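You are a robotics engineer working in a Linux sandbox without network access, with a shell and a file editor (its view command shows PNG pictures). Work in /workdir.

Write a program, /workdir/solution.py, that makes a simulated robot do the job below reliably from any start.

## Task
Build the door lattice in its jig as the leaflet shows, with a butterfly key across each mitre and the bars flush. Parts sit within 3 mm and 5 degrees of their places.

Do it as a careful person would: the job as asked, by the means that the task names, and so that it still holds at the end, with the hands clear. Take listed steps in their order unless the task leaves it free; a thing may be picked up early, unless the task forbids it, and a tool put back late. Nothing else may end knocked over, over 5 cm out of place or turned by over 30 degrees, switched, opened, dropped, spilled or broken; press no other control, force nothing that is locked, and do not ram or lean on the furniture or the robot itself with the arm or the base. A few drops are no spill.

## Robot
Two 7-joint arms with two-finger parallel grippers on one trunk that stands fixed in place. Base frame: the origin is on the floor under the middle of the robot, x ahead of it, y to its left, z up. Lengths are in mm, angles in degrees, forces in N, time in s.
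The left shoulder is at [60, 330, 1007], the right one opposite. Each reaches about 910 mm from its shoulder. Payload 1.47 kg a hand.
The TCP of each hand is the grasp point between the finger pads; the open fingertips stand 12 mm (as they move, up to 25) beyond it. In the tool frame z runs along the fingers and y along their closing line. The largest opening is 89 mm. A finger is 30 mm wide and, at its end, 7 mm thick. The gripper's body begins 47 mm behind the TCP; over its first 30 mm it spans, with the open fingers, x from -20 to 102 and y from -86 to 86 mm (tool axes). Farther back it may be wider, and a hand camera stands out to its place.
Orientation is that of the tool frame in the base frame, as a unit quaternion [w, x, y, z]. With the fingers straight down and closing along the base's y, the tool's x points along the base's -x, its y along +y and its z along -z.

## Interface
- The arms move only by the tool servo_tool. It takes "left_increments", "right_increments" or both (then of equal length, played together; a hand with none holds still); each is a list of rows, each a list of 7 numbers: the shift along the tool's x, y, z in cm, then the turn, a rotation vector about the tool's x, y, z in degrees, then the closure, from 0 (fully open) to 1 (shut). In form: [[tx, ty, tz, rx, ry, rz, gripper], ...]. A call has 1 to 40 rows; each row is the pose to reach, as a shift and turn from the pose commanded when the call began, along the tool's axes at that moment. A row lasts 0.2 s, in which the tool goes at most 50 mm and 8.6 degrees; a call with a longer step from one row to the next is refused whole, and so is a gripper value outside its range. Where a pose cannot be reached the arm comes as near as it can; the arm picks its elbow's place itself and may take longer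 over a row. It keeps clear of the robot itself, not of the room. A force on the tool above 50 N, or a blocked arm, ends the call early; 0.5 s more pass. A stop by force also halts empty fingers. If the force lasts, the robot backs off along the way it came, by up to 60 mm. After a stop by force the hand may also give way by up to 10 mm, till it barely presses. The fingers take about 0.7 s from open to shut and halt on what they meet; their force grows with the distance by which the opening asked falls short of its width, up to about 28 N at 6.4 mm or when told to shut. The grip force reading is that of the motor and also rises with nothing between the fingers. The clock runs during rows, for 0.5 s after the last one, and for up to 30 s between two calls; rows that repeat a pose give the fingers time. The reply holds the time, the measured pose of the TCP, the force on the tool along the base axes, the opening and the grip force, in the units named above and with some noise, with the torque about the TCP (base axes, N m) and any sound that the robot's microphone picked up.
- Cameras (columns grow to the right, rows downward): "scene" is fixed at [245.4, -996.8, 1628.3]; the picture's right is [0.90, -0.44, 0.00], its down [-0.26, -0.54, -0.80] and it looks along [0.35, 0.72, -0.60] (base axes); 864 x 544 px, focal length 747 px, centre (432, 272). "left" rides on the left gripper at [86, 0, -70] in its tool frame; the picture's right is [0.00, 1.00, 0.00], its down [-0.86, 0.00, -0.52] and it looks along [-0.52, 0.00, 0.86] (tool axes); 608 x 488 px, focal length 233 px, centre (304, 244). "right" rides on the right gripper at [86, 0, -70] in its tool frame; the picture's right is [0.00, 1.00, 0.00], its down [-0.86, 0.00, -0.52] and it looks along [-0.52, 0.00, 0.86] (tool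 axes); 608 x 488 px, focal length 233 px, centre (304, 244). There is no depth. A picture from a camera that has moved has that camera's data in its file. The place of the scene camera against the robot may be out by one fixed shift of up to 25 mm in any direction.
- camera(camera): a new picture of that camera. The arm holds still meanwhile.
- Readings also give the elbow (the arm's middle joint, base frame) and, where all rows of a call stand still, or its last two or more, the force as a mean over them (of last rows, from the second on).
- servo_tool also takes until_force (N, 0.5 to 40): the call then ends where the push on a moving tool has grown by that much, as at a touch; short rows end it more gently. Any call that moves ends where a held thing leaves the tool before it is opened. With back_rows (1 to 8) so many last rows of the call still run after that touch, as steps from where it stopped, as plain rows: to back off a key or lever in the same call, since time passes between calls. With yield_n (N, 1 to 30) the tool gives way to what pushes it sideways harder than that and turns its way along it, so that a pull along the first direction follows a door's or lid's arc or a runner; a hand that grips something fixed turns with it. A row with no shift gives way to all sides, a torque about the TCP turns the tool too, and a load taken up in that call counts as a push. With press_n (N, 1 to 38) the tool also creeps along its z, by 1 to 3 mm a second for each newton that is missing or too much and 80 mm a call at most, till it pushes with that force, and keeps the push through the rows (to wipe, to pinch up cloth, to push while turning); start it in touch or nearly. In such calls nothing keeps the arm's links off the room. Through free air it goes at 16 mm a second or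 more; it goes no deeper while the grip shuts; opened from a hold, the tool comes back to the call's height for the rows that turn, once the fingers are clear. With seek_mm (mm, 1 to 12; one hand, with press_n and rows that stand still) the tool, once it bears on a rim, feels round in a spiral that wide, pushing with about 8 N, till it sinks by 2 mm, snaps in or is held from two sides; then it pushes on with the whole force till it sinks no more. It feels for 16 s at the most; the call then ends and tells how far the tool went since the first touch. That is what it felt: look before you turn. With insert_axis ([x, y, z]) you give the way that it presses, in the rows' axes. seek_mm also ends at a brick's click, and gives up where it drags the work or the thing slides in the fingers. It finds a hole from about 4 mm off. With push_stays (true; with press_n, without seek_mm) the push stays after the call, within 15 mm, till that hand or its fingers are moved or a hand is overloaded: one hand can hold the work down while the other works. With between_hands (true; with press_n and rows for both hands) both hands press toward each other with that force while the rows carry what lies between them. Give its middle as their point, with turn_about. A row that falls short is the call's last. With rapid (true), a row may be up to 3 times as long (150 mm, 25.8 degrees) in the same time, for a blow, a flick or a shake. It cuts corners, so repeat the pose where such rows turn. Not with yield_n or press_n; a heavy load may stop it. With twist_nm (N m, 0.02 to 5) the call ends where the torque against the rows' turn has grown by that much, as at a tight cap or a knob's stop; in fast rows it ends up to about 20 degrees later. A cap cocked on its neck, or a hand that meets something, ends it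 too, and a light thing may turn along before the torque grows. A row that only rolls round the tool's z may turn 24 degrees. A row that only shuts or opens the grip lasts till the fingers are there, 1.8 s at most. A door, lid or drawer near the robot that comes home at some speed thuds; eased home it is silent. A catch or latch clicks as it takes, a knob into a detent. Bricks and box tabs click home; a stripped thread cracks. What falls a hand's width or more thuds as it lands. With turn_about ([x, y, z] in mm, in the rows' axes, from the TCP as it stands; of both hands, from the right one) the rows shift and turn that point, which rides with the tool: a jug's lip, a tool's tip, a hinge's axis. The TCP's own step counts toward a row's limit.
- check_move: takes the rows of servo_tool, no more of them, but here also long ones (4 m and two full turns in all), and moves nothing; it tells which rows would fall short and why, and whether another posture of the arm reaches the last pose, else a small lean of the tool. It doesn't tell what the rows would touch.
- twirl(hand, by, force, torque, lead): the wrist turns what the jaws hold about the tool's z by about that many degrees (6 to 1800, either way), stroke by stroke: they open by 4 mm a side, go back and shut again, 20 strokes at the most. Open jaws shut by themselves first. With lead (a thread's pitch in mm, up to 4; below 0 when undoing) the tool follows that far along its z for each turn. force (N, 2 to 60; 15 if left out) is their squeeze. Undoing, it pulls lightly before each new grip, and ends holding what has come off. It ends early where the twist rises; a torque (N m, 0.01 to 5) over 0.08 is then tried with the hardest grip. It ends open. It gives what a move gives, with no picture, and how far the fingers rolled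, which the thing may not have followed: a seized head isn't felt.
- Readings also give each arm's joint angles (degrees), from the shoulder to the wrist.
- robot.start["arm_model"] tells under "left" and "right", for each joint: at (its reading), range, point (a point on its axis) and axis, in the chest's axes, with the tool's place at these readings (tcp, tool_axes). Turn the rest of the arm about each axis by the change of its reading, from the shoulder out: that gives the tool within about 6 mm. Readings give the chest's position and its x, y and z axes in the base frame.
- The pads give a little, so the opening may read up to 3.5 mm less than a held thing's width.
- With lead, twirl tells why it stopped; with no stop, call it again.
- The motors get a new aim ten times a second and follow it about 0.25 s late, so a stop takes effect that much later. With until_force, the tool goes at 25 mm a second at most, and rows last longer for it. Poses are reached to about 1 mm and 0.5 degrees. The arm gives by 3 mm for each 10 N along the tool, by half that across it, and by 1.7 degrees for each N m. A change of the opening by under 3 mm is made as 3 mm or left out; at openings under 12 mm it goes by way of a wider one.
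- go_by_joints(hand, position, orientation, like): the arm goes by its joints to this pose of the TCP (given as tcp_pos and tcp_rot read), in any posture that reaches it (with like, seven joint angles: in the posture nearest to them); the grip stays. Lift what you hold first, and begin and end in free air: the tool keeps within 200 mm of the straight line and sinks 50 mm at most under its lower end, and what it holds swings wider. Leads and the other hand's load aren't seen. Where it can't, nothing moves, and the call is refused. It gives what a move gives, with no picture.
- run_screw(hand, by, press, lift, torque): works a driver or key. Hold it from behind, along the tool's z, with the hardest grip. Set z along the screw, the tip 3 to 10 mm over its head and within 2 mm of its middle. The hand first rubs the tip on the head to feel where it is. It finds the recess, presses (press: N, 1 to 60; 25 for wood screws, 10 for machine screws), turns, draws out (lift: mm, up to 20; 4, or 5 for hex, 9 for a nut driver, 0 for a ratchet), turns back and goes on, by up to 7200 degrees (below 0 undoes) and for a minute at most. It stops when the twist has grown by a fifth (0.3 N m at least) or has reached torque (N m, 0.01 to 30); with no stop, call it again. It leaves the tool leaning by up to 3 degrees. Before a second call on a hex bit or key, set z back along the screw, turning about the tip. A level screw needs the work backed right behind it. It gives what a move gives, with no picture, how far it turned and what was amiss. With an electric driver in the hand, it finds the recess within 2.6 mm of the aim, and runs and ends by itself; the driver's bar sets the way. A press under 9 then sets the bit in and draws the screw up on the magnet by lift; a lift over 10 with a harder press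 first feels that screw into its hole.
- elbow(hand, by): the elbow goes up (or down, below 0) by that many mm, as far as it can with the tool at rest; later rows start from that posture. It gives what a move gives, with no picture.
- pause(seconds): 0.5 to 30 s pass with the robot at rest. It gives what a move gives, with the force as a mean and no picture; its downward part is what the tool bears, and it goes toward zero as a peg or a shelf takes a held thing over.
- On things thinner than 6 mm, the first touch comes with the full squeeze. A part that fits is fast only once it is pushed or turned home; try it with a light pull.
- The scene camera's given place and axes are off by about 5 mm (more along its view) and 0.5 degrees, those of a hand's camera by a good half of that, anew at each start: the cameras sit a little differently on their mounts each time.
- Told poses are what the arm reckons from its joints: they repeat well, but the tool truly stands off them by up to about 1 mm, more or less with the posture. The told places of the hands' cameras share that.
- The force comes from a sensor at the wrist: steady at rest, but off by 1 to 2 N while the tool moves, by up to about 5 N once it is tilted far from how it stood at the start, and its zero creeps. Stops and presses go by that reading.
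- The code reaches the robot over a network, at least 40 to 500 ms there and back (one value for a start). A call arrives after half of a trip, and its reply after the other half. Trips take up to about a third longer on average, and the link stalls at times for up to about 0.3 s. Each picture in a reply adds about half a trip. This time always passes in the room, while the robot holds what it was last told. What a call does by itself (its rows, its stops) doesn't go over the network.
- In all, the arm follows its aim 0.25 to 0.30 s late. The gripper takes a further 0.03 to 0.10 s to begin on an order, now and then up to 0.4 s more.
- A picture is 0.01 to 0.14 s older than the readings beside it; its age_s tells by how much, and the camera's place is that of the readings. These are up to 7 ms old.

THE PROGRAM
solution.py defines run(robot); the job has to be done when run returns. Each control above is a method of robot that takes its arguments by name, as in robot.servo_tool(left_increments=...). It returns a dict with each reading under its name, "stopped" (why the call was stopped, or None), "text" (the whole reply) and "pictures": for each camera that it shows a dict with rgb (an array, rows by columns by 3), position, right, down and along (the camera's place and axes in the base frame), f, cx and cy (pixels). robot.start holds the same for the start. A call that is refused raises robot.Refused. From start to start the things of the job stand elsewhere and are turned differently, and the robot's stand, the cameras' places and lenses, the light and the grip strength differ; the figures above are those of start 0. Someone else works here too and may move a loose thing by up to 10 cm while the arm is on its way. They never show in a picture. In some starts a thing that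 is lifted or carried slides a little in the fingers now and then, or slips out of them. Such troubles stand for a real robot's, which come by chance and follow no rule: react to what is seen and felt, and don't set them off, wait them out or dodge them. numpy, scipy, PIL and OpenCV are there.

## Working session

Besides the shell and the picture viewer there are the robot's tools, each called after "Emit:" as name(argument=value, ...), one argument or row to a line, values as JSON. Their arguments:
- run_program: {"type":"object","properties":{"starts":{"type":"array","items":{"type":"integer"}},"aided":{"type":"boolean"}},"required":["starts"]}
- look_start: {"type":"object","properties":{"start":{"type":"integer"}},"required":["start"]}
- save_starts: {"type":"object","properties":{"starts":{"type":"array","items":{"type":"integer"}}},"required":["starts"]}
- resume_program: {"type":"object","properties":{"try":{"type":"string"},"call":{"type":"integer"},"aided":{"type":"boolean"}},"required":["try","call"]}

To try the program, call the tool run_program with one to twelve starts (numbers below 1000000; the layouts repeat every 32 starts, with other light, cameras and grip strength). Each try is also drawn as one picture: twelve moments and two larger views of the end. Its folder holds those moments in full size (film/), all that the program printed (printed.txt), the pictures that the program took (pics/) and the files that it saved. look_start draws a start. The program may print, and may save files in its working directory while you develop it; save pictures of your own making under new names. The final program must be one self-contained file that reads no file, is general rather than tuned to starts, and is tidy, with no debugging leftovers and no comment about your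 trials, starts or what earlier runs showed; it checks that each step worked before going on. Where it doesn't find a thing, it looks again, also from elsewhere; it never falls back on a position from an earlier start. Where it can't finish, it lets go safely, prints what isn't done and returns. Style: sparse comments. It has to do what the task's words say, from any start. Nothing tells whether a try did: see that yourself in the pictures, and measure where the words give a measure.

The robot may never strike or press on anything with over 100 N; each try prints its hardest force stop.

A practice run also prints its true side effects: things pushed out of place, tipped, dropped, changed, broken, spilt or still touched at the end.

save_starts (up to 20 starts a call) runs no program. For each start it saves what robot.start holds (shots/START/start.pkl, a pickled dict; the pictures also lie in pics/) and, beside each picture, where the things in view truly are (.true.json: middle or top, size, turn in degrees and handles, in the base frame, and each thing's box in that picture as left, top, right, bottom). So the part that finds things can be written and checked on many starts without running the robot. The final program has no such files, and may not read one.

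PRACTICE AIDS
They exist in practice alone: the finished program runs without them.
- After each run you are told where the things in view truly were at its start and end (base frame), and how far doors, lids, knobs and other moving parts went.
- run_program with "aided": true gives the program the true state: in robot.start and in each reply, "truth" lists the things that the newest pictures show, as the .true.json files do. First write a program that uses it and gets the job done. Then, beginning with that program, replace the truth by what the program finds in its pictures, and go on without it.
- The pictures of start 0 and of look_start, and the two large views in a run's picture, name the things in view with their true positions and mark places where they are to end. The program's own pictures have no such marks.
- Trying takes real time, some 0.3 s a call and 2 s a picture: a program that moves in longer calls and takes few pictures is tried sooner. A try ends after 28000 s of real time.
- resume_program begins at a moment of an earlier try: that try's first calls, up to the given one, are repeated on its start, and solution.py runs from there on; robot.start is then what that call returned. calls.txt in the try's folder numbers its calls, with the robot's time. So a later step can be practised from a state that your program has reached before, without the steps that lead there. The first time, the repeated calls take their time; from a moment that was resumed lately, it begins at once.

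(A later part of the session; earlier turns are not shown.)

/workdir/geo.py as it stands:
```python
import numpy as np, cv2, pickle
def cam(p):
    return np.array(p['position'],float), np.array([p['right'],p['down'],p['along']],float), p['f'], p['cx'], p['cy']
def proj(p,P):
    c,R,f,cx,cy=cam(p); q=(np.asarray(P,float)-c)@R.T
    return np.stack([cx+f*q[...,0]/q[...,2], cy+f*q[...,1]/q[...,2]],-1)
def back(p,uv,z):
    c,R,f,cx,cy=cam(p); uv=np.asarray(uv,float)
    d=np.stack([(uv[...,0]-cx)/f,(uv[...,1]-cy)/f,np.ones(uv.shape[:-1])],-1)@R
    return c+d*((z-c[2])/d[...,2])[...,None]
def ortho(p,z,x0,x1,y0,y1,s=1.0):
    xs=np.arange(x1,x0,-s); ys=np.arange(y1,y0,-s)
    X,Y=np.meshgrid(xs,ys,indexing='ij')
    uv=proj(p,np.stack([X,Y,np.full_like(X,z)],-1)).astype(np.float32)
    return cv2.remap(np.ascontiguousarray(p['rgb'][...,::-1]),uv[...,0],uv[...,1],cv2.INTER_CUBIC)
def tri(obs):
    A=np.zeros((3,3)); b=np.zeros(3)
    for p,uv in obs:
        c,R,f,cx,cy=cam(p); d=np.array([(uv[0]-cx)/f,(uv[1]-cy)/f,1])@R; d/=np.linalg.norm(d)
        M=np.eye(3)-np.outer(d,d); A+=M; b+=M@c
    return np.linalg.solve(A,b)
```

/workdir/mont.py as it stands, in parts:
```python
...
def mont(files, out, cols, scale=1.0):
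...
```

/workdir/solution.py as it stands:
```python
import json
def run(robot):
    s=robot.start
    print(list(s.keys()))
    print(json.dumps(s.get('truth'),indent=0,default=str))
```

View /workdir/tmp/h0.png

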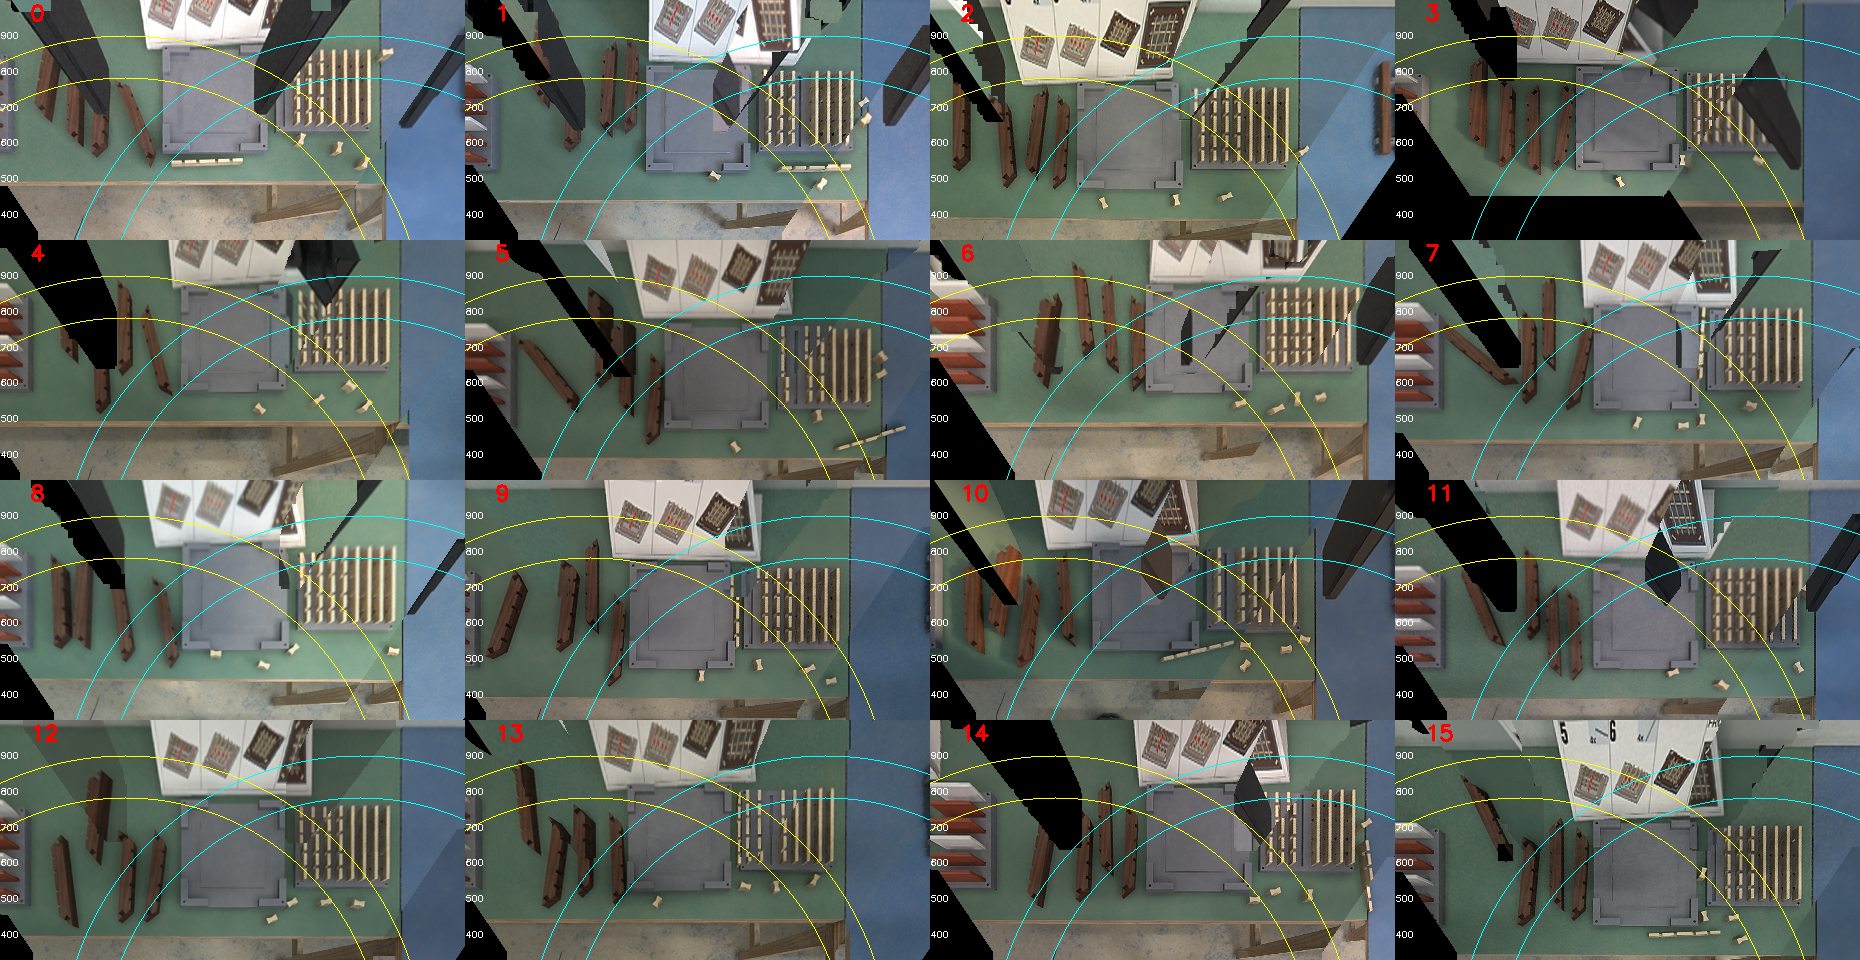

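View /workdir/tmp/h1.png

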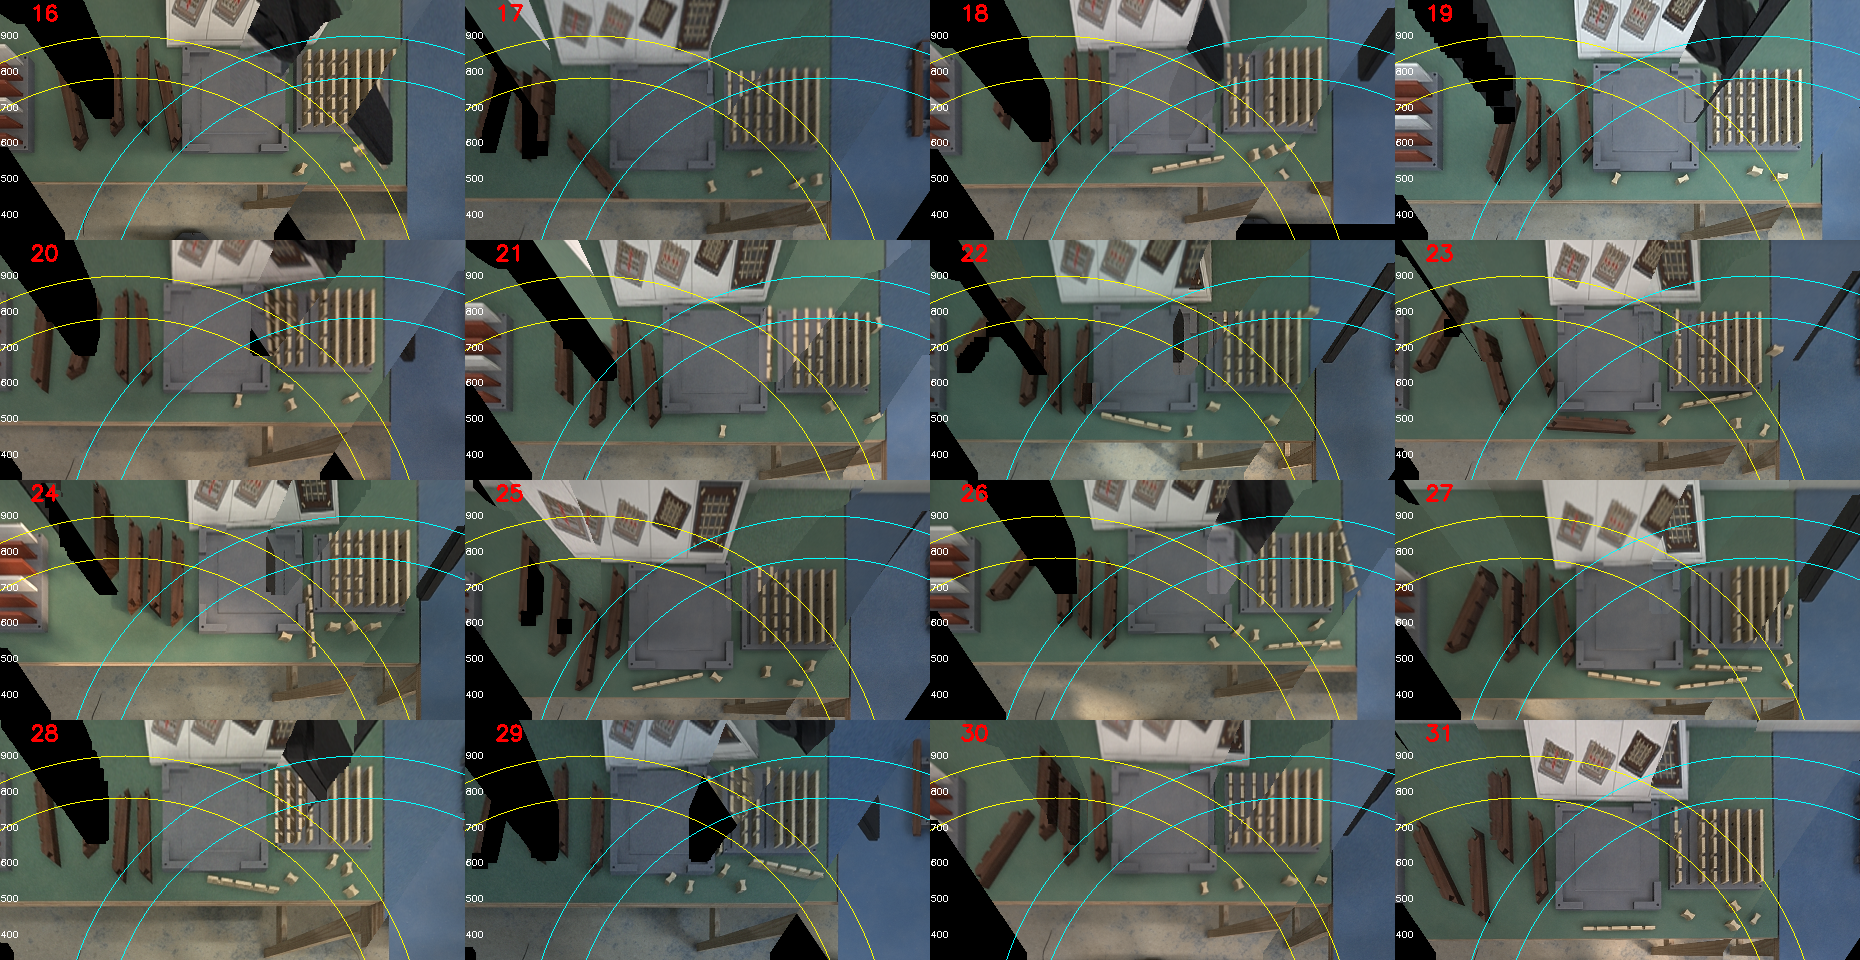

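```bash
cd /workdir; cat > ex_base.py <<'E'
import numpy as np, cv2, pickle, time, os
from scipy.spatial.transform import Rotation as Rot
DOWN=np.array([[-1.,0,0],[0,1,0],[0,0,-1]])
def rz(a): return Rot.from_euler('z',a,degrees=True).as_matrix()
def ry(a): return Rot.from_euler('y',a,degrees=True).as_matrix()
def rx(a): return Rot.from_euler('x',a,degrees=True).as_matrix()
class B:
    def __init__(s,robot):
        s.r=robot; s.last=dict(robot.start); s.g={'left':0.,'right':0.}; s.n=0
    def pose(s,h):
        q=s.last[h+'_tcp_rot']; return np.array(s.last[h+'_tcp_pos']),Rot.from_quat([q[1],q[2],q[3],q[0]]).as_matrix()
    def move(s,h,p,R=None,g=None,step=40,astep=8,hold=0,**kw):
        p0,R0=s.pose(h)
        if R is None: R=R0
        if p is None: p=p0
        if g is not None: s.g[h]=g
        d=R0.T@(np.array(p,float)-p0); w=np.degrees(Rot.from_matrix(R0.T@R).as_rotvec())
        n=int(max(1,np.ceil(np.linalg.norm(d)/step),np.ceil(np.linalg.norm(w)/astep)))
        rows=[list(map(float,[*(d*k/n/10),*(w*k/n),s.g[h]])) for k in range(1,n+1)]
        rows+=[rows[-1]]*hold
        t=time.time()
        o=s.r.servo_tool(**{h+'_increments':rows},**kw); s.last.update(o)
        p1,R1=s.pose(h)
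        print('move',h,np.round(p,1),'err',np.round(p1-p,1),np.round(np.degrees(Rot.from_matrix(R1@R.T).as_rotvec()),2),o['stopped'],'F',o.get(h+'_ft_force'),'w',o.get(h+'_width'),'q',o.get(h+'_joint angles'),'clk',o['clock'],'rt %.1f'%(time.time()-t),list(o.get('pictures',{})))
        return o
    def pic(s,h,name=None):
        t=time.time()
        o=s.r.camera(camera=h); s.last.update(o); p=dict(o['pictures'][h])
        if h!='scene': p['tcp'],p['R']=s.pose(h); p['width']=s.last[h+'_width']
        p['hand']=h
        pickle.dump(p,open(f'p{s.n:03d}.pkl','wb')); print('pic',s.n,h,name,'rt %.1f'%(time.time()-t)); s.n+=1
        return p
E
cat ex_base.py > solution.py; cat >> solution.py <<'E'
def run(robot):
    print(os.getcwd(), dir(robot))
    b=B(robot)
    o=b.move('right',[450,-400,950],DOWN); print(o['text']); print({k:v for k,v in o.items() if k not in('pictures','text')})
    # leaflet
    for y in (130,20,-90):
        b.move('left',[700,y,930],ry(-25)@DOWN); b.pic('left')
    for y in (-90,20,130):
        b.move('left',[730,y,1020],ry(-25)@DOWN); b.pic('left')
    b.move('left',[600,0,950],DOWN); b.pic('left')
    b.move('left',[600,0,870],ry(25)@DOWN); b.pic('left')
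    b.move('left',[600,230,870],ry(25)@DOWN); b.pic('left')
    b.move('left',[500,230,830],ry(0)@DOWN); b.pic('left')
    b.move('left',[500,300,950],ry(0)@DOWN); b.pic('left')
    b.move('right',[600,-330,870],ry(25)@DOWN); b.pic('right')
    b.move('right',[450,-250,820],ry(0)@DOWN); b.pic('right')
    o=robot.camera(camera='scene'); print(o['text'], list(o))
    print(robot.check_move(right_increments=[[-40,0,0,0,0,0,0]]))
E
```

```text
(no output)
```

Emit:
run_program(
  starts=[15],
)

```text
start 15: the program ran to its end; ended at 29 s after 29 calls; force stops 0; side effects: none; picture: runs/005_start15/film.png
truly, at the start (base frame, mm): 
truly, at the end (base frame, mm): 
move left [700 -90 930] err [ 0.9  2.2 -0.2] [ 0.02  0.04 -0.11] None F [-0.3, 0.3, -0.3] w 88.8 q [38.7, 50.1, -3.7, 56.8, -14.6, 53.7, -136.7] clk 8.4 rt 1.0 []
pic 2 left None rt 0.4
move left [ 730  -90 1020] err [-11.5   0.2 -31.9] [ 0.02  0.04 -0.11] None F [-0.2, 0.6, -0.2] w 88.8 q [37.2, 65.1, -3.1, 20.6, -12.2, 74.2, -142.5] clk 10.7 rt 1.1 []
pic 3 left None rt 0.4
move left [ 730   20 1020] err [ 0.  -0.6  0.5] [-0.09  0.04 -0.14] None F [-0.4, 0.7, 0.4] w 88.8 q [32.9, 38.7, -8.4, 62.2, -7.0, 57.1, -150.1] clk 12.4 rt 0.8 []
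pic 4 left None rt 0.5
move left [ 730  130 1020] err [-1.1  0.1  0.5] [ 0.   -0.18  0.  ] None F [-0.8, 0.4, 0.1] w 88.8 q [26.7, 27.1, -10.5, 81.1, -4.0, 48.2, -159.6] clk 13.8 rt 0.7 []
pic 5 left None rt 0.4
move left [600   0 950] err [ 1.   0.4 -0.5] [ 0.34 -0.23  0.11] None F [-0.2, 0.3, 0.1] w 88.8 q [33.4, 34.0, -2.8, 72.8, 1.3, 73.2, -149.2] clk 15.6 rt 0.9 []
pic 6 left None rt 0.5
move left [600   0 870] err [-0.4  0.6 13.5] [-0.31 -4.27  0.19] None F [-0.3, -0.7, 0.6] w 88.8 q [26.7, 69.0, 3.0, 21.5, 7.5, 107.6, -150.6] clk 17.3 rt 0.9 []
pic 7 left None rt 0.6
move left [600 230 870] err [-0.2 -0.2  0.1] [ 0.09  0.07 -0.14] None F [-0.1, -0.7, 0.3] w 88.8 q [6.0, 42.7, 4.5, 70.1, 1.0, 91.9, -170.3] clk 19.6 rt 1.2 []
pic 8 left None rt 0.5
move left [500 230 830] err [ 0.8 -0.2 -1.2] [-0.34  0.11  0.  ] None F [0.0, 0.0, 0.2] w 88.8 q [6.9, 8.9, 5.8, 131.2, -0.9, 40.0, -166.7] clk 21.9 rt 1.1 []
pic 9 left None rt 0.5
move left [500 300 950] err [-0.4 -0.8  1.4] [ 0.   -0.34 -0.11] None F [0.1, -0.1, 0.4] w 88.8 q [2.0, -4.7, 1.9, 124.9, 0.2, 59.4, -176.3] clk 23.6 rt 0.8 []
pic 10 left None rt 0.7
move right [ 600 -330  870] err [-0.5 -1.   1.3] [ 0.   -0.04  0.  ] None F [0.2, 0.1, -0.1] w 88.8 q [143.2, -60.4, -113.3, 70.6, -43.6, 103.5, -155.0] clk 26.2 rt 1.2 []
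pic 11 right None rt 0.5
move right [ 450 -250  820] err [ 1.1  0.9 -1.1] [0.   0.11 0.11] None F [0.3, 0.1, 0.1] w 88.8 q [104.8, -44.8, -91.2, 138.1, -56.6, 57.4, -127.8] clk 28.7 rt 1.2 []
pic 12 right None rt 0.6
taken ['stopped', 'text', 'taken', 'pictures']
{'stopped': None, 'text': 'right hand would fall short: row 1 (row 1: joint 1 at its end (1 is at the shoulder); short by 74.0 mm and 0.0 degrees; no clear posture reaches the last pose from here)', 'right hand would fall short': 'row 1 (row 1: joint 1 at its end (1 is at the shoulder); short by 74.0 mm and 0.0 degrees; no clear posture reaches the last pose from here)', 'pictures': {}}
```

```bash
cd /workdir; ls runs/005_start15 runs/005_start15/pics | head -70; head -c 3000 runs/005_start15/printed.txt; head -5 runs/005_start15/calls.txt | cut -c1-300
cat >> geo.py <<'E'
import glob
def load(run):
    return [pickle.load(open(f,'rb')) for f in sorted(glob.glob(glob.glob(f'runs/{run}*')[0]+'/p[0-9]*.pkl'))]
def bgr(p): return np.ascontiguousarray(p['rgb'][...,::-1])
E
python3 -c "
from geo import *; from mont import *
P=load('005')
mont([bgr(p)[::-1,::-1] for p in P[:12]],'tmp/a.png',3,1)
"
```

```text
runs/005_start15:
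calls.txt
film
film.png
p000.pkl
p001.pkl
p002.pkl
p003.pkl
p004.pkl
p005.pkl
p006.pkl
p007.pkl
p008.pkl
p009.pkl
p010.pkl
p011.pkl
p012.pkl
pics
printed.txt
solution.py

runs/005_start15/pics:
000_left.json
000_left.png
000_right.json
000_right.png
000_scene.json
000_scene.png
003_left.json
003_left.png
006_left.json
006_left.png
008_left.json
008_left.png
010_left.json
010_left.png
013_left.json
013_left.png
015_left.json
015_left.png
017_left.json
017_left.png
019_left.json
019_left.png
022_left.json
022_left.png
024_left.json
024_left.png
027_left.json
027_left.png
029_right.json
029_right.png
032_right.json
032_right.png
033_scene.json
033_scene.png
/workdir/runs/005_start15 ['Refused', '__class__', '__copy__', '__deepcopy__', '__delattr__', '__dict__', '__dir__', '__doc__', '__eq__', '__firstlineno__', '__format__', '__ge__', '__getattr__', '__getattribute__', '__getstate__', '__gt__', '__hash__', '__init__', '__init_subclass__', '__le__', '__lt__', '__module__', '__ne__', '__new__', '__reduce__', '__reduce_ex__', '__repr__', '__setattr__', '__sizeof__', '__static_attributes__', '__str__', '__subclasshook__', '__weakref__', '_answer', '_n', 'start']
move right [ 450 -400  950] err [-0.1  0.  -0.4] [0.11 0.23 0.  ] None F [0.1, -0.1, 0.0] w 88.8 q [75.5, -51.6, -68.4, 129.5, -47.6, 80.3, -151.3] clk 1.6 rt 0.8 []
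clock: 1.6
left_tcp_pos: [387.5, 54.3, 1072.7]
left_tcp_rot: [0.0, 0.001, 1.0, 0.0]
left_ft_force: [0.4, 0.1, -0.2]
left_torque: [0.0, 0.07, 0.0]
left_width: 88.8
left_grasp_force: 0.0
left_joint angles: [35.3, -9.9, 4.4, 110.2, 0.7, 79.7, -140.6]
left_elbow: [58.8, 326.0, 1305.1]
right_tcp_pos: [449.9, -400.0, 949.6]
right_tcp_rot: [-0.002, 0.0, 1.0, 0.001]
right_ft_force: [0.1, -0.1, 0.0]
right_torque: [0.02, 0.0, -0.01]
right_width: 88.8
right_grasp_force: 0.1
right_joint angles: [75.5, -51.6, -68.4, 129.5, -47.6, 80.3, -151.3]
right_elbow: [53.0, -552.9, 1204.1]
right joints allow a turn about the tool's z of: [360.0, -30.0]
chest position: [-0.0, -0.1, 1007.0]
chest axes: [[1.0, 0.0, 0.0], [0.0, 1.0, 0.0], [0.0, 0.0, 1.0]]
{'stopped': None, 'clock': 1.6, 'left_tcp_pos': [387.5, 54.3, 1072.7], 'left_tcp_rot': [0.0, 0.001, 1.0, 0.0], 'left_ft_force': [0.4, 0.1, -0.2], 'left_torque': [0.0, 0.07, 0.0], 'left_width': 88.8, 'left_grasp_force': 0.0, 'left_joint angles': [35.3, -9.9, 4.4, 110.2, 0.7, 79.7, -140.6], 'left_elbow': [58.8, 326.0, 1305.1], 'right_tcp_pos': [449.9, -400.0, 949.6], 'right_tcp_rot': [-0.002, 0.0, 1.0, 0.001], 'right_ft_force': [0.1, -0.1, 0.0], 'right_torque': [0.02, 0.0, -0.01], 'right_width': 88.8, 'right_grasp_force': 0.1, 'right_joint angles': [75.5, -51.6, -68.4, 129.5, -47.6, 80.3, -151.3], 'right_elbow': [53.0, -552.9, 1204.1], "right joints allow a turn about the tool's z of": [360.0, -30.0], 'chest position': [-0.0, -0.1, 1007.0], 'chest axes': [[1.0, 0.0, 0.0], [0.0, 1.0, 0.0], [0.0, 0.0, 1.0]]}
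move left [700 130 930] err [-0.3  0.3  1. ] [-0.02  0.04  0.11] None F [-0.3, 0.1, -0.1] w 88.8 q [22.3, 25.5, -3.9, 97.7, -11.4, 33.7, -152.6] clk 4.8 rt 1.5 []
pic 0 left None rt 0.5
move left [700  20 930] err [-0.7 -1.1  0.1] [-0.02  0.04  0.11] None F [-0.6, -0.1, -0.1] w 88.8 q [32.5, 34.6, -5.1, 83.1, -13.5, 41.2, -142.6] clk 6.3 rt 0.7 []
pic 1 left None rt 0.5
move left [700 -90 930] err [ 0.9  2.2 -0.2] [ 0.02  0.04 -0.11] None F [-0.3, 0.3, -0.3] w 88.8 q [38.7, 50.1, -3.7, 56.8, -14.6, 53.7, -136.7] clk 8.4 rt 1.0 []
pic 2 left None rt 0.4
move left [ 730  -90 1020] err [-11.5   0.2 -31.9] [ 0.02  0.04 -0.11] None F [-0.2, 0.6, -0.2] w 88.8 q [37.2, 65.1, -3.1, 20.6, -12.2, 74.2, -142.5] clk 10.7 rt 1.1 []
pic 3 left None rt 0.4
move left [ 730  1 1.6 s servo_tool
2 4.8 s servo_tool
3 4.9 s camera
4 6.3 s servo_tool
5 6.4 s camera
```

View /workdir/tmp/a.png

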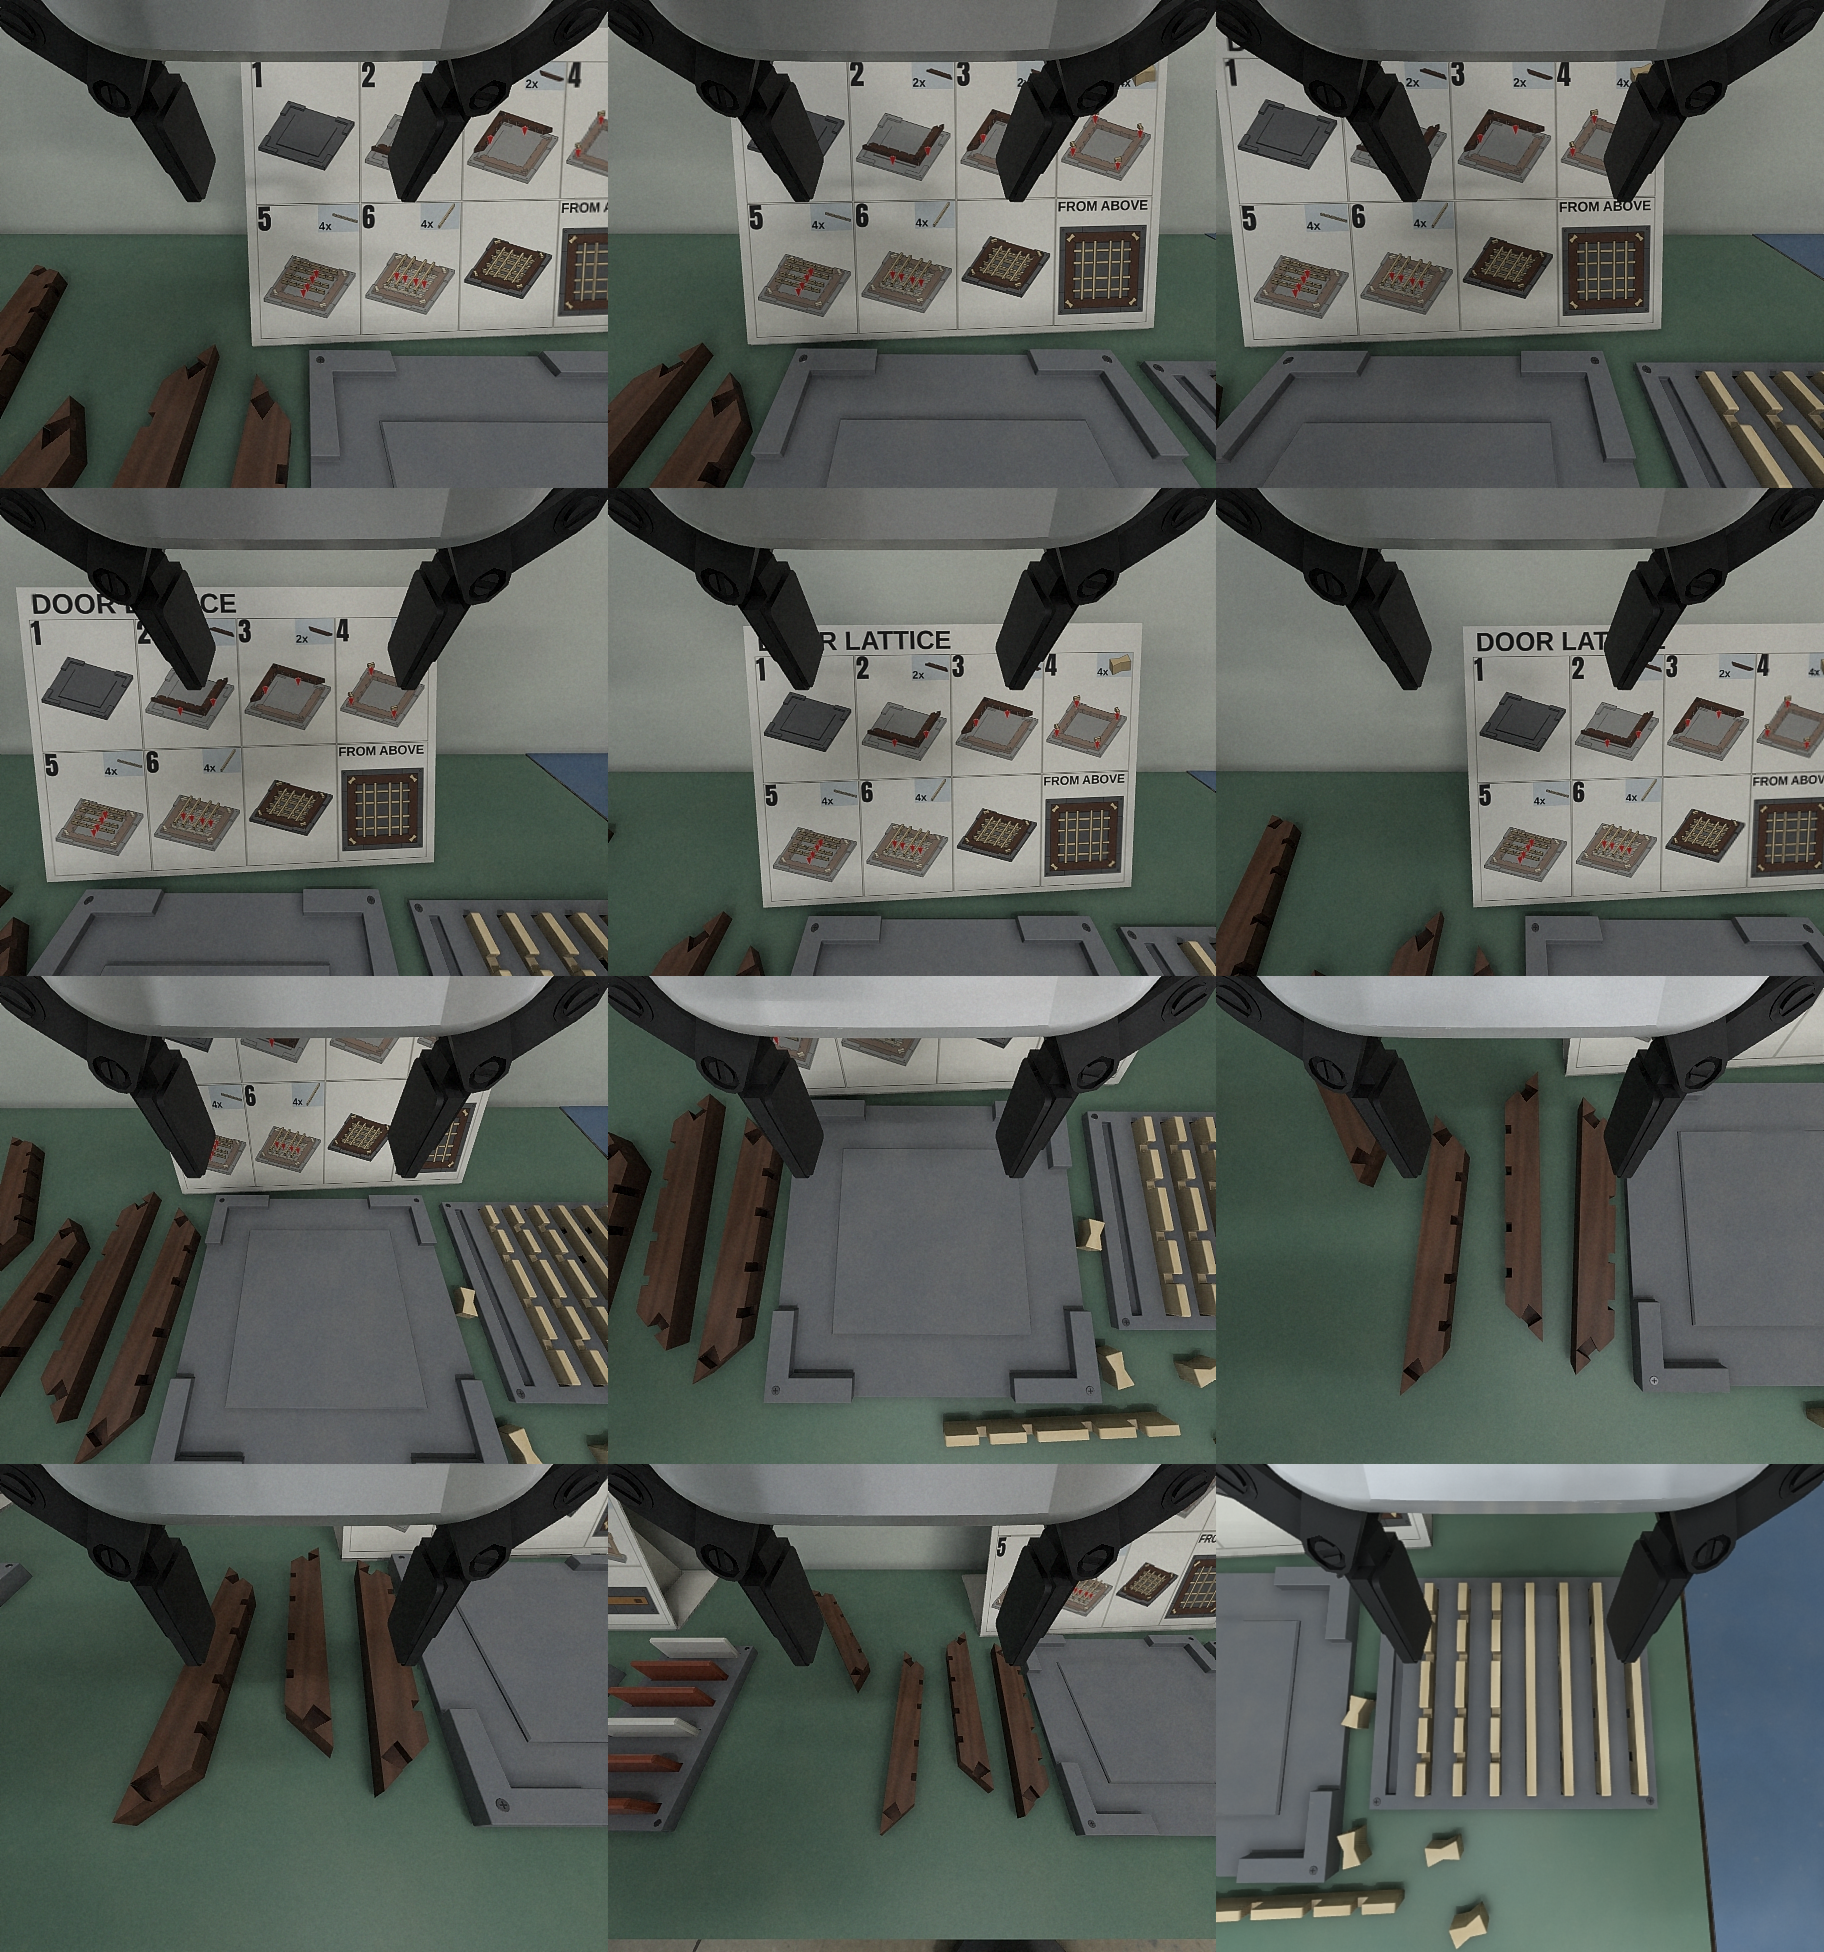

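```bash
cd /workdir; python3 -c "
from geo import *
P=load('005')
def f(k,u,v): return (P[k],(607-(u%608),487-(v%488)))
print('leaflet BL',tri([f(0,251,344),f(1,747,343),f(2,1244,345),f(5,1473,906)]))
print('leaflet TL',tri([f(3,16,588),f(5,1463,627)]))
print('leaflet BR',tri([f(1,1154,327),f(2,1661,328),f(4,1131,885)]))
print('jig FL top',tri([f(0,310,351),f(1,797,348),f(2,1284,351)]))
print('jig FR top',tri([f(1,1110,350),f(2,1603,352),f(3,379,891)]))
for p in P[:3]+P[-2:]:
    c,R,_,_,_=cam(p); print(p['R'].T@(c-p['tcp']), (R@p['R']).round(4).tolist())
"
cat ex_base.py > solution.py; cat >> solution.py <<'E'
def run(robot):
    b=B(robot)
    b.move('right',[450,-400,950],DOWN)
    for y in (110,20,-70):
        b.move('left',[735,y,850],ry(-25)@DOWN); b.pic('left')
    for y in (-70,20,110):
        b.move('left',[785,y,930],ry(-28)@DOWN); b.pic('left')
    b.move('left',[600,100,900],DOWN)
    for x,y in ((560,-60),(560,20),(560,100),(560,180),(560,260),(640,260),(640,180),(640,100)):
        b.move('left',[x,y,830],ry(15)@DOWN); b.pic('left')
    for x,y in ((560,180),(480,180),(560,100),(480,100)):
        b.move('left',[x,y,810],rz(-90)@DOWN); b.pic('left')
    b.move('left',[450,350,800],DOWN,g=1,hold=3)
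    b.move('left',[450,350,740],DOWN,until_force=3,step=2)
    b.move('left',[450,350,820],DOWN)
    for x,y in ((560,0),(455,0)):
        b.move('left',[x,y,820],DOWN)
        b.move('left',[x,y,740],DOWN,until_force=3,step=2)
        b.move('left',[x,y,820],DOWN)
    b.move('left',[450,350,900],DOWN,g=0)
    for x,y in ((480,-100),(480,-180),(480,-260),(560,-180),(560,-260),(560,-340),(640,-340),(640,-260)):
        b.move('right',[x,y,830],ry(15)@DOWN); b.pic('right')
    for x,y in ((560,-380),(620,-380),(620,-200),(560,-200)):
        b.move('right',[x,y,810],rz(90)@DOWN); b.pic('right')
E
```

```text
leaflet BL [727.64588374 183.298025   745.46622687]
leaflet TL [ 876.87003015  190.38421818 1003.55078133]
leaflet BR [ 746.95910416 -237.50448826  745.57402343]
jig FL top [713.71605967 124.81234919 758.29564467]
jig FR top [ 714.00558752 -163.71171572  755.37872977]
[ 85.97562791   1.19813077 -69.79624552] [[-0.0004, 1.0, 0.0], [-0.8563, -0.0003, -0.5164], [-0.5164, -0.0002, 0.8563]]
[ 86.11475522   1.19847823 -69.97129829] [[-0.0006, 1.0, 0.0003], [-0.8565, -0.0004, -0.5161], [-0.5161, -0.0006, 0.8565]]
[ 86.37927801   1.40114828 -69.65197136] [[-0.0, 1.0, 0.0019], [-0.8559, 0.0009, -0.5171], [-0.5171, -0.0017, 0.8559]]
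[ 87.39983347   0.3        -69.29184013] [[-0.0011, 1.0, -0.0002], [-0.8559, -0.0011, -0.5172], [-0.5172, -0.0003, 0.8559]]
[ 8.76382497e+01  7.51382497e-02 -6.90248618e+01] [[0.0001, 1.0, -0.0004], [-0.8558, -0.0002, -0.5173], [-0.5173, 0.0005, 0.8558]]
```

Emit:
run_program(
  starts=[15],
)

```text
start 15: the program ran to its end; ended at 82 s after 72 calls; force stops 0; side effects: none; picture: runs/006_start15/film.png
truly, at the start (base frame, mm): 
truly, at the end (base frame, mm): 
 err [-0.3 -2.   1.5] [0.11 0.   0.  ] None F [0.0, -0.2, 0.2] w 88.8 q [-80.8, 93.9, 114.6, 131.8, -76.0, 110.9, -127.2] clk 64.1 rt 1.5 []
move right [ 480 -100  830] err [0.  0.3 0.2] [-0.24 -0.07 -0.08] None F [0.0, 0.0, 0.6] w 88.8 q [147.0, -49.6, -108.1, 108.3, -39.9, 72.9, -124.7] clk 66.5 rt 1.1 []
pic 18 right None rt 0.6
move right [ 480 -180  830] err [0.  0.4 0. ] [ 0.48 -0.07  0.17] None F [0.2, 0.3, 0.5] w 88.8 q [132.5, -47.0, -104.6, 115.5, -40.2, 71.9, -132.3] clk 67.9 rt 0.7 []
pic 19 right None rt 0.4
move right [ 480 -260  830] err [-0.1  0.   0.1] [-0.36  0.06 -0.07] None F [0.0, 0.3, 0.5] w 88.8 q [120.3, -46.0, -102.2, 118.9, -41.9, 73.4, -139.4] clk 69.2 rt 0.7 []
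pic 20 right None rt 0.5
move right [ 560 -180  830] err [ 0.5 -1.3  0.8] [-0.01  0.06 -0.11] None F [-0.1, 0.2, 0.2] w 88.8 q [145.4, -53.8, -112.7, 95.0, -42.0, 79.6, -137.2] clk 71.3 rt 1.0 []
pic 21 right None rt 0.5
move right [ 560 -260  830] err [ 0.   1.1 -0.6] [-0.01  0.06 -0.11] None F [0.0, 0.0, 0.4] w 88.8 q [134.9, -52.7, -111.0, 99.0, -43.6, 79.8, -143.3] clk 73.3 rt 0.9 []
pic 22 right None rt 0.5
move right [ 560 -340  830] err [ 0.4 -0.8 -0.5] [0.13 0.06 0.1 ] None F [0.3, 0.1, 0.0] w 88.8 q [126.1, -51.6, -111.2, 100.0, -44.6, 80.3, -151.4] clk 74.8 rt 0.7 []
pic 23 right None rt 0.5
move right [ 640 -340  830] err [-0.1  0.4 -0.4] [0.13 0.29 0.1 ] None F [0.5, 0.0, 0.1] w 88.8 q [142.6, -60.1, -118.4, 74.6, -45.9, 88.5, -156.7] clk 75.9 rt 0.5 []
pic 24 right None rt 0.4
move right [ 640 -260  830] err [0.5 0.2 0.5] [-0.11 -0.75  0.01] None F [0.3, -0.3, 0.4] w 88.8 q [149.3, -61.1, -116.8, 74.5, -46.4, 87.8, -149.1] clk 77.1 rt 0.5 []
pic 25 right None rt 0.4
move right [ 560 -380  810] err [44.8 68.4 12.1] [ -6.28   6.45 -50.41] None F [0.1, 0.4, 0.0] w 88.8 q [130.1, -93.2, -77.1, 93.3, -88.7, 110.9, -175.7] clk 79.0 rt 1.1 []
pic 26 right None rt 0.6
move right [ 620 -380  810] err [-14.7  68.4  12.2] [ -6.54   6.54 -50.99] None F [0.2, 0.0, 0.1] w 88.8 q [130.3, -93.0, -77.2, 92.9, -88.6, 111.0, -175.2] clk 80.0 rt 0.4 []
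pic 27 right None rt 0.4
move right [ 620 -200  810] err [ -14.8 -111.5   12.1] [ -6.46   6.63 -50.99] None F [0.0, -0.1, 0.1] w 88.8 q [130.3, -93.0, -77.2, 92.9, -88.6, 111.0, -175.2] clk 80.9 rt 0.5 []
pic 28 right None rt 0.4
move right [ 560 -200  810] err [  45.2 -111.5   12.1] [ -6.46   6.63 -50.99] None F [0.1, 0.1, 0.1] w 88.8 q [130.3, -93.0, -77.2, 92.9, -88.6, 111.0, -175.2] clk 81.9 rt 0.4 []
pic 29 right None rt 0.4
```

```bash
cd /workdir; grep -v ^pic runs/006*/printed.txt | sed -n 15,30p; python3 -c "
from geo import *; from mont import *
P=load('006')
def g(i): return (255*(i/255.)**0.7).astype(np.uint8)
mont([g(bgr(P[k])[::-1,::-1]) for k in (5,4,0,1)],'tmp/a.png',2,1.6)
mont([g(bgr(p)[::-1,::-1]) for p in P[6:18]],'tmp/b.png',3,1)
"
```

```text
move left [640 180 830] err [0.  0.9 0.4] [0.24 0.17 0.08] None F [0.1, -0.5, 0.3] w 88.8 q [13.0, 46.1, 0.3, 70.6, 3.1, 78.2, -167.8] clk 24.9 rt 0.9 []
move left [640 100 830] err [ 0.3 -1.4  0.1] [-0.1  -0.05  0.13] None F [-0.3, -0.6, 0.0] w 88.8 q [18.3, 52.3, 2.7, 59.9, 3.1, 81.8, -160.5] clk 27.0 rt 1.0 []
move left [560 180 810] err [ 31.4 -32.    7.5] [ 4.95  4.95 36.21] None F [0.5, 0.0, -0.3] w 88.8 q [-33.2, 87.8, 97.1, 91.0, -84.0, 102.8, -175.1] clk 30.2 rt 1.5 []
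move left [480 180 810] err [105.4 -30.9   8.1] [ 4.61  4.45 34.58] None F [0.1, 0.0, 0.1] w 88.8 q [-33.1, 95.7, 104.3, 93.4, -91.7, 110.0, -175.5] clk 31.9 rt 0.8 []
move left [560 100 810] err [25.4 49.2  8. ] [ 4.61  4.45 34.58] None F [0.0, -0.2, 0.2] w 88.8 q [-33.1, 95.7, 104.3, 93.4, -91.7, 110.0, -175.5] clk 32.9 rt 0.4 []
move left [480 100 810] err [104.   49.4   6.9] [ 4.61  4.45 34.58] None F [0.2, -0.2, 0.1] w 88.8 q [-33.4, 95.8, 104.2, 93.8, -91.7, 109.9, -175.3] clk 33.8 rt 0.4 []
move left [450 350 800] err [0.1 0.4 0.1] [-0.23 -0.11  0.  ] None F [0.1, 0.0, 0.3] w 0.0 q [-86.9, 97.6, 98.8, 137.7, -88.5, 101.3, -129.6] clk 36.6 rt 1.4 []
move left [450 350 740] err [-0.1  0.4 24.6] [-0.23 -0.11  0.  ] stopped in row 21 (left hand): the force on the tool changed by as much as was asked; the commanded pose now lies on the row's line, as far along as the tool got F [0.0, -0.3, 0.9] w 0.0 q [-88.1, 98.9, 93.1, 138.3, -93.6, 98.4, -130.3] clk 41.3 rt 2.6 []
move left [450 350 820] err [-0.3 -0.1  0.1] [0.11 0.11 0.  ] None F [0.3, 0.1, -0.2] w 0.0 q [-85.9, 96.0, 101.8, 136.9, -85.4, 102.6, -129.1] clk 42.3 rt 0.6 []
move left [560   0 820] err [ 0.8  1.3 -1.3] [0.11 0.23 0.  ] None F [0.4, -0.1, 0.0] w 0.0 q [-17.8, 88.2, 96.8, 88.8, -88.2, 97.0, -108.7] clk 45.7 rt 1.9 []
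move left [560   0 740] err [ 0.7  0.  35.8] [0.11 0.23 0.  ] stopped in row 24 (left hand): the force on the tool changed by as much as was asked; the commanded pose now lies on the row's line, as far along as the tool got F [0.3, 0.0, 0.4] w 0.0 q [-18.1, 91.2, 93.4, 89.6, -91.1, 93.6, -108.6] clk 51.1 rt 2.8 []
move left [560   0 820] err [-0.4 -0.8  0.3] [ 0.11 -0.34  0.  ] None F [-0.2, -0.2, -0.2] w 0.0 q [-17.8, 87.8, 96.7, 89.4, -88.2, 96.6, -108.2] clk 52.9 rt 1.1 []
move left [455   0 820] err [-0.5  0.1 -0.3] [-0.34 -0.11 -0.11] None F [0.1, -0.1, -0.2] w 0.0 q [-25.6, 89.0, 97.9, 111.1, -86.3, 96.8, -94.3] clk 54.2 rt 0.8 []
move left [455   0 740] err [-0.2  0.3 32.7] [-0.23  0.    0.  ] stopped in row 25 (left hand): the force on the tool changed by as much as was asked; the commanded pose now lies on the row's line, as far along as the tool got F [-0.2, 0.5, 0.6] w 0.0 q [-26.2, 91.6, 92.7, 111.9, -90.5, 92.9, -94.4] clk 59.9 rt 2.8 []
move left [455   0 820] err [0.1 0.2 0. ] [0.   0.23 0.  ] None F [0.1, 0.1, 0.2] w 0.0 q [-25.4, 88.3, 97.6, 110.6, -85.6, 96.5, -94.4] clk 60.9 rt 0.7 []
move left [450 350 900] err [-0.3 -2.   1.5] [0.11 0.   0.  ] None F [0.0, -0.2, 0.2] w 88.8 q [-80.8, 93.9, 114.6, 131.8, -76.0, 110.9, -127.2] clk 64.1 rt 1.5 []
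```

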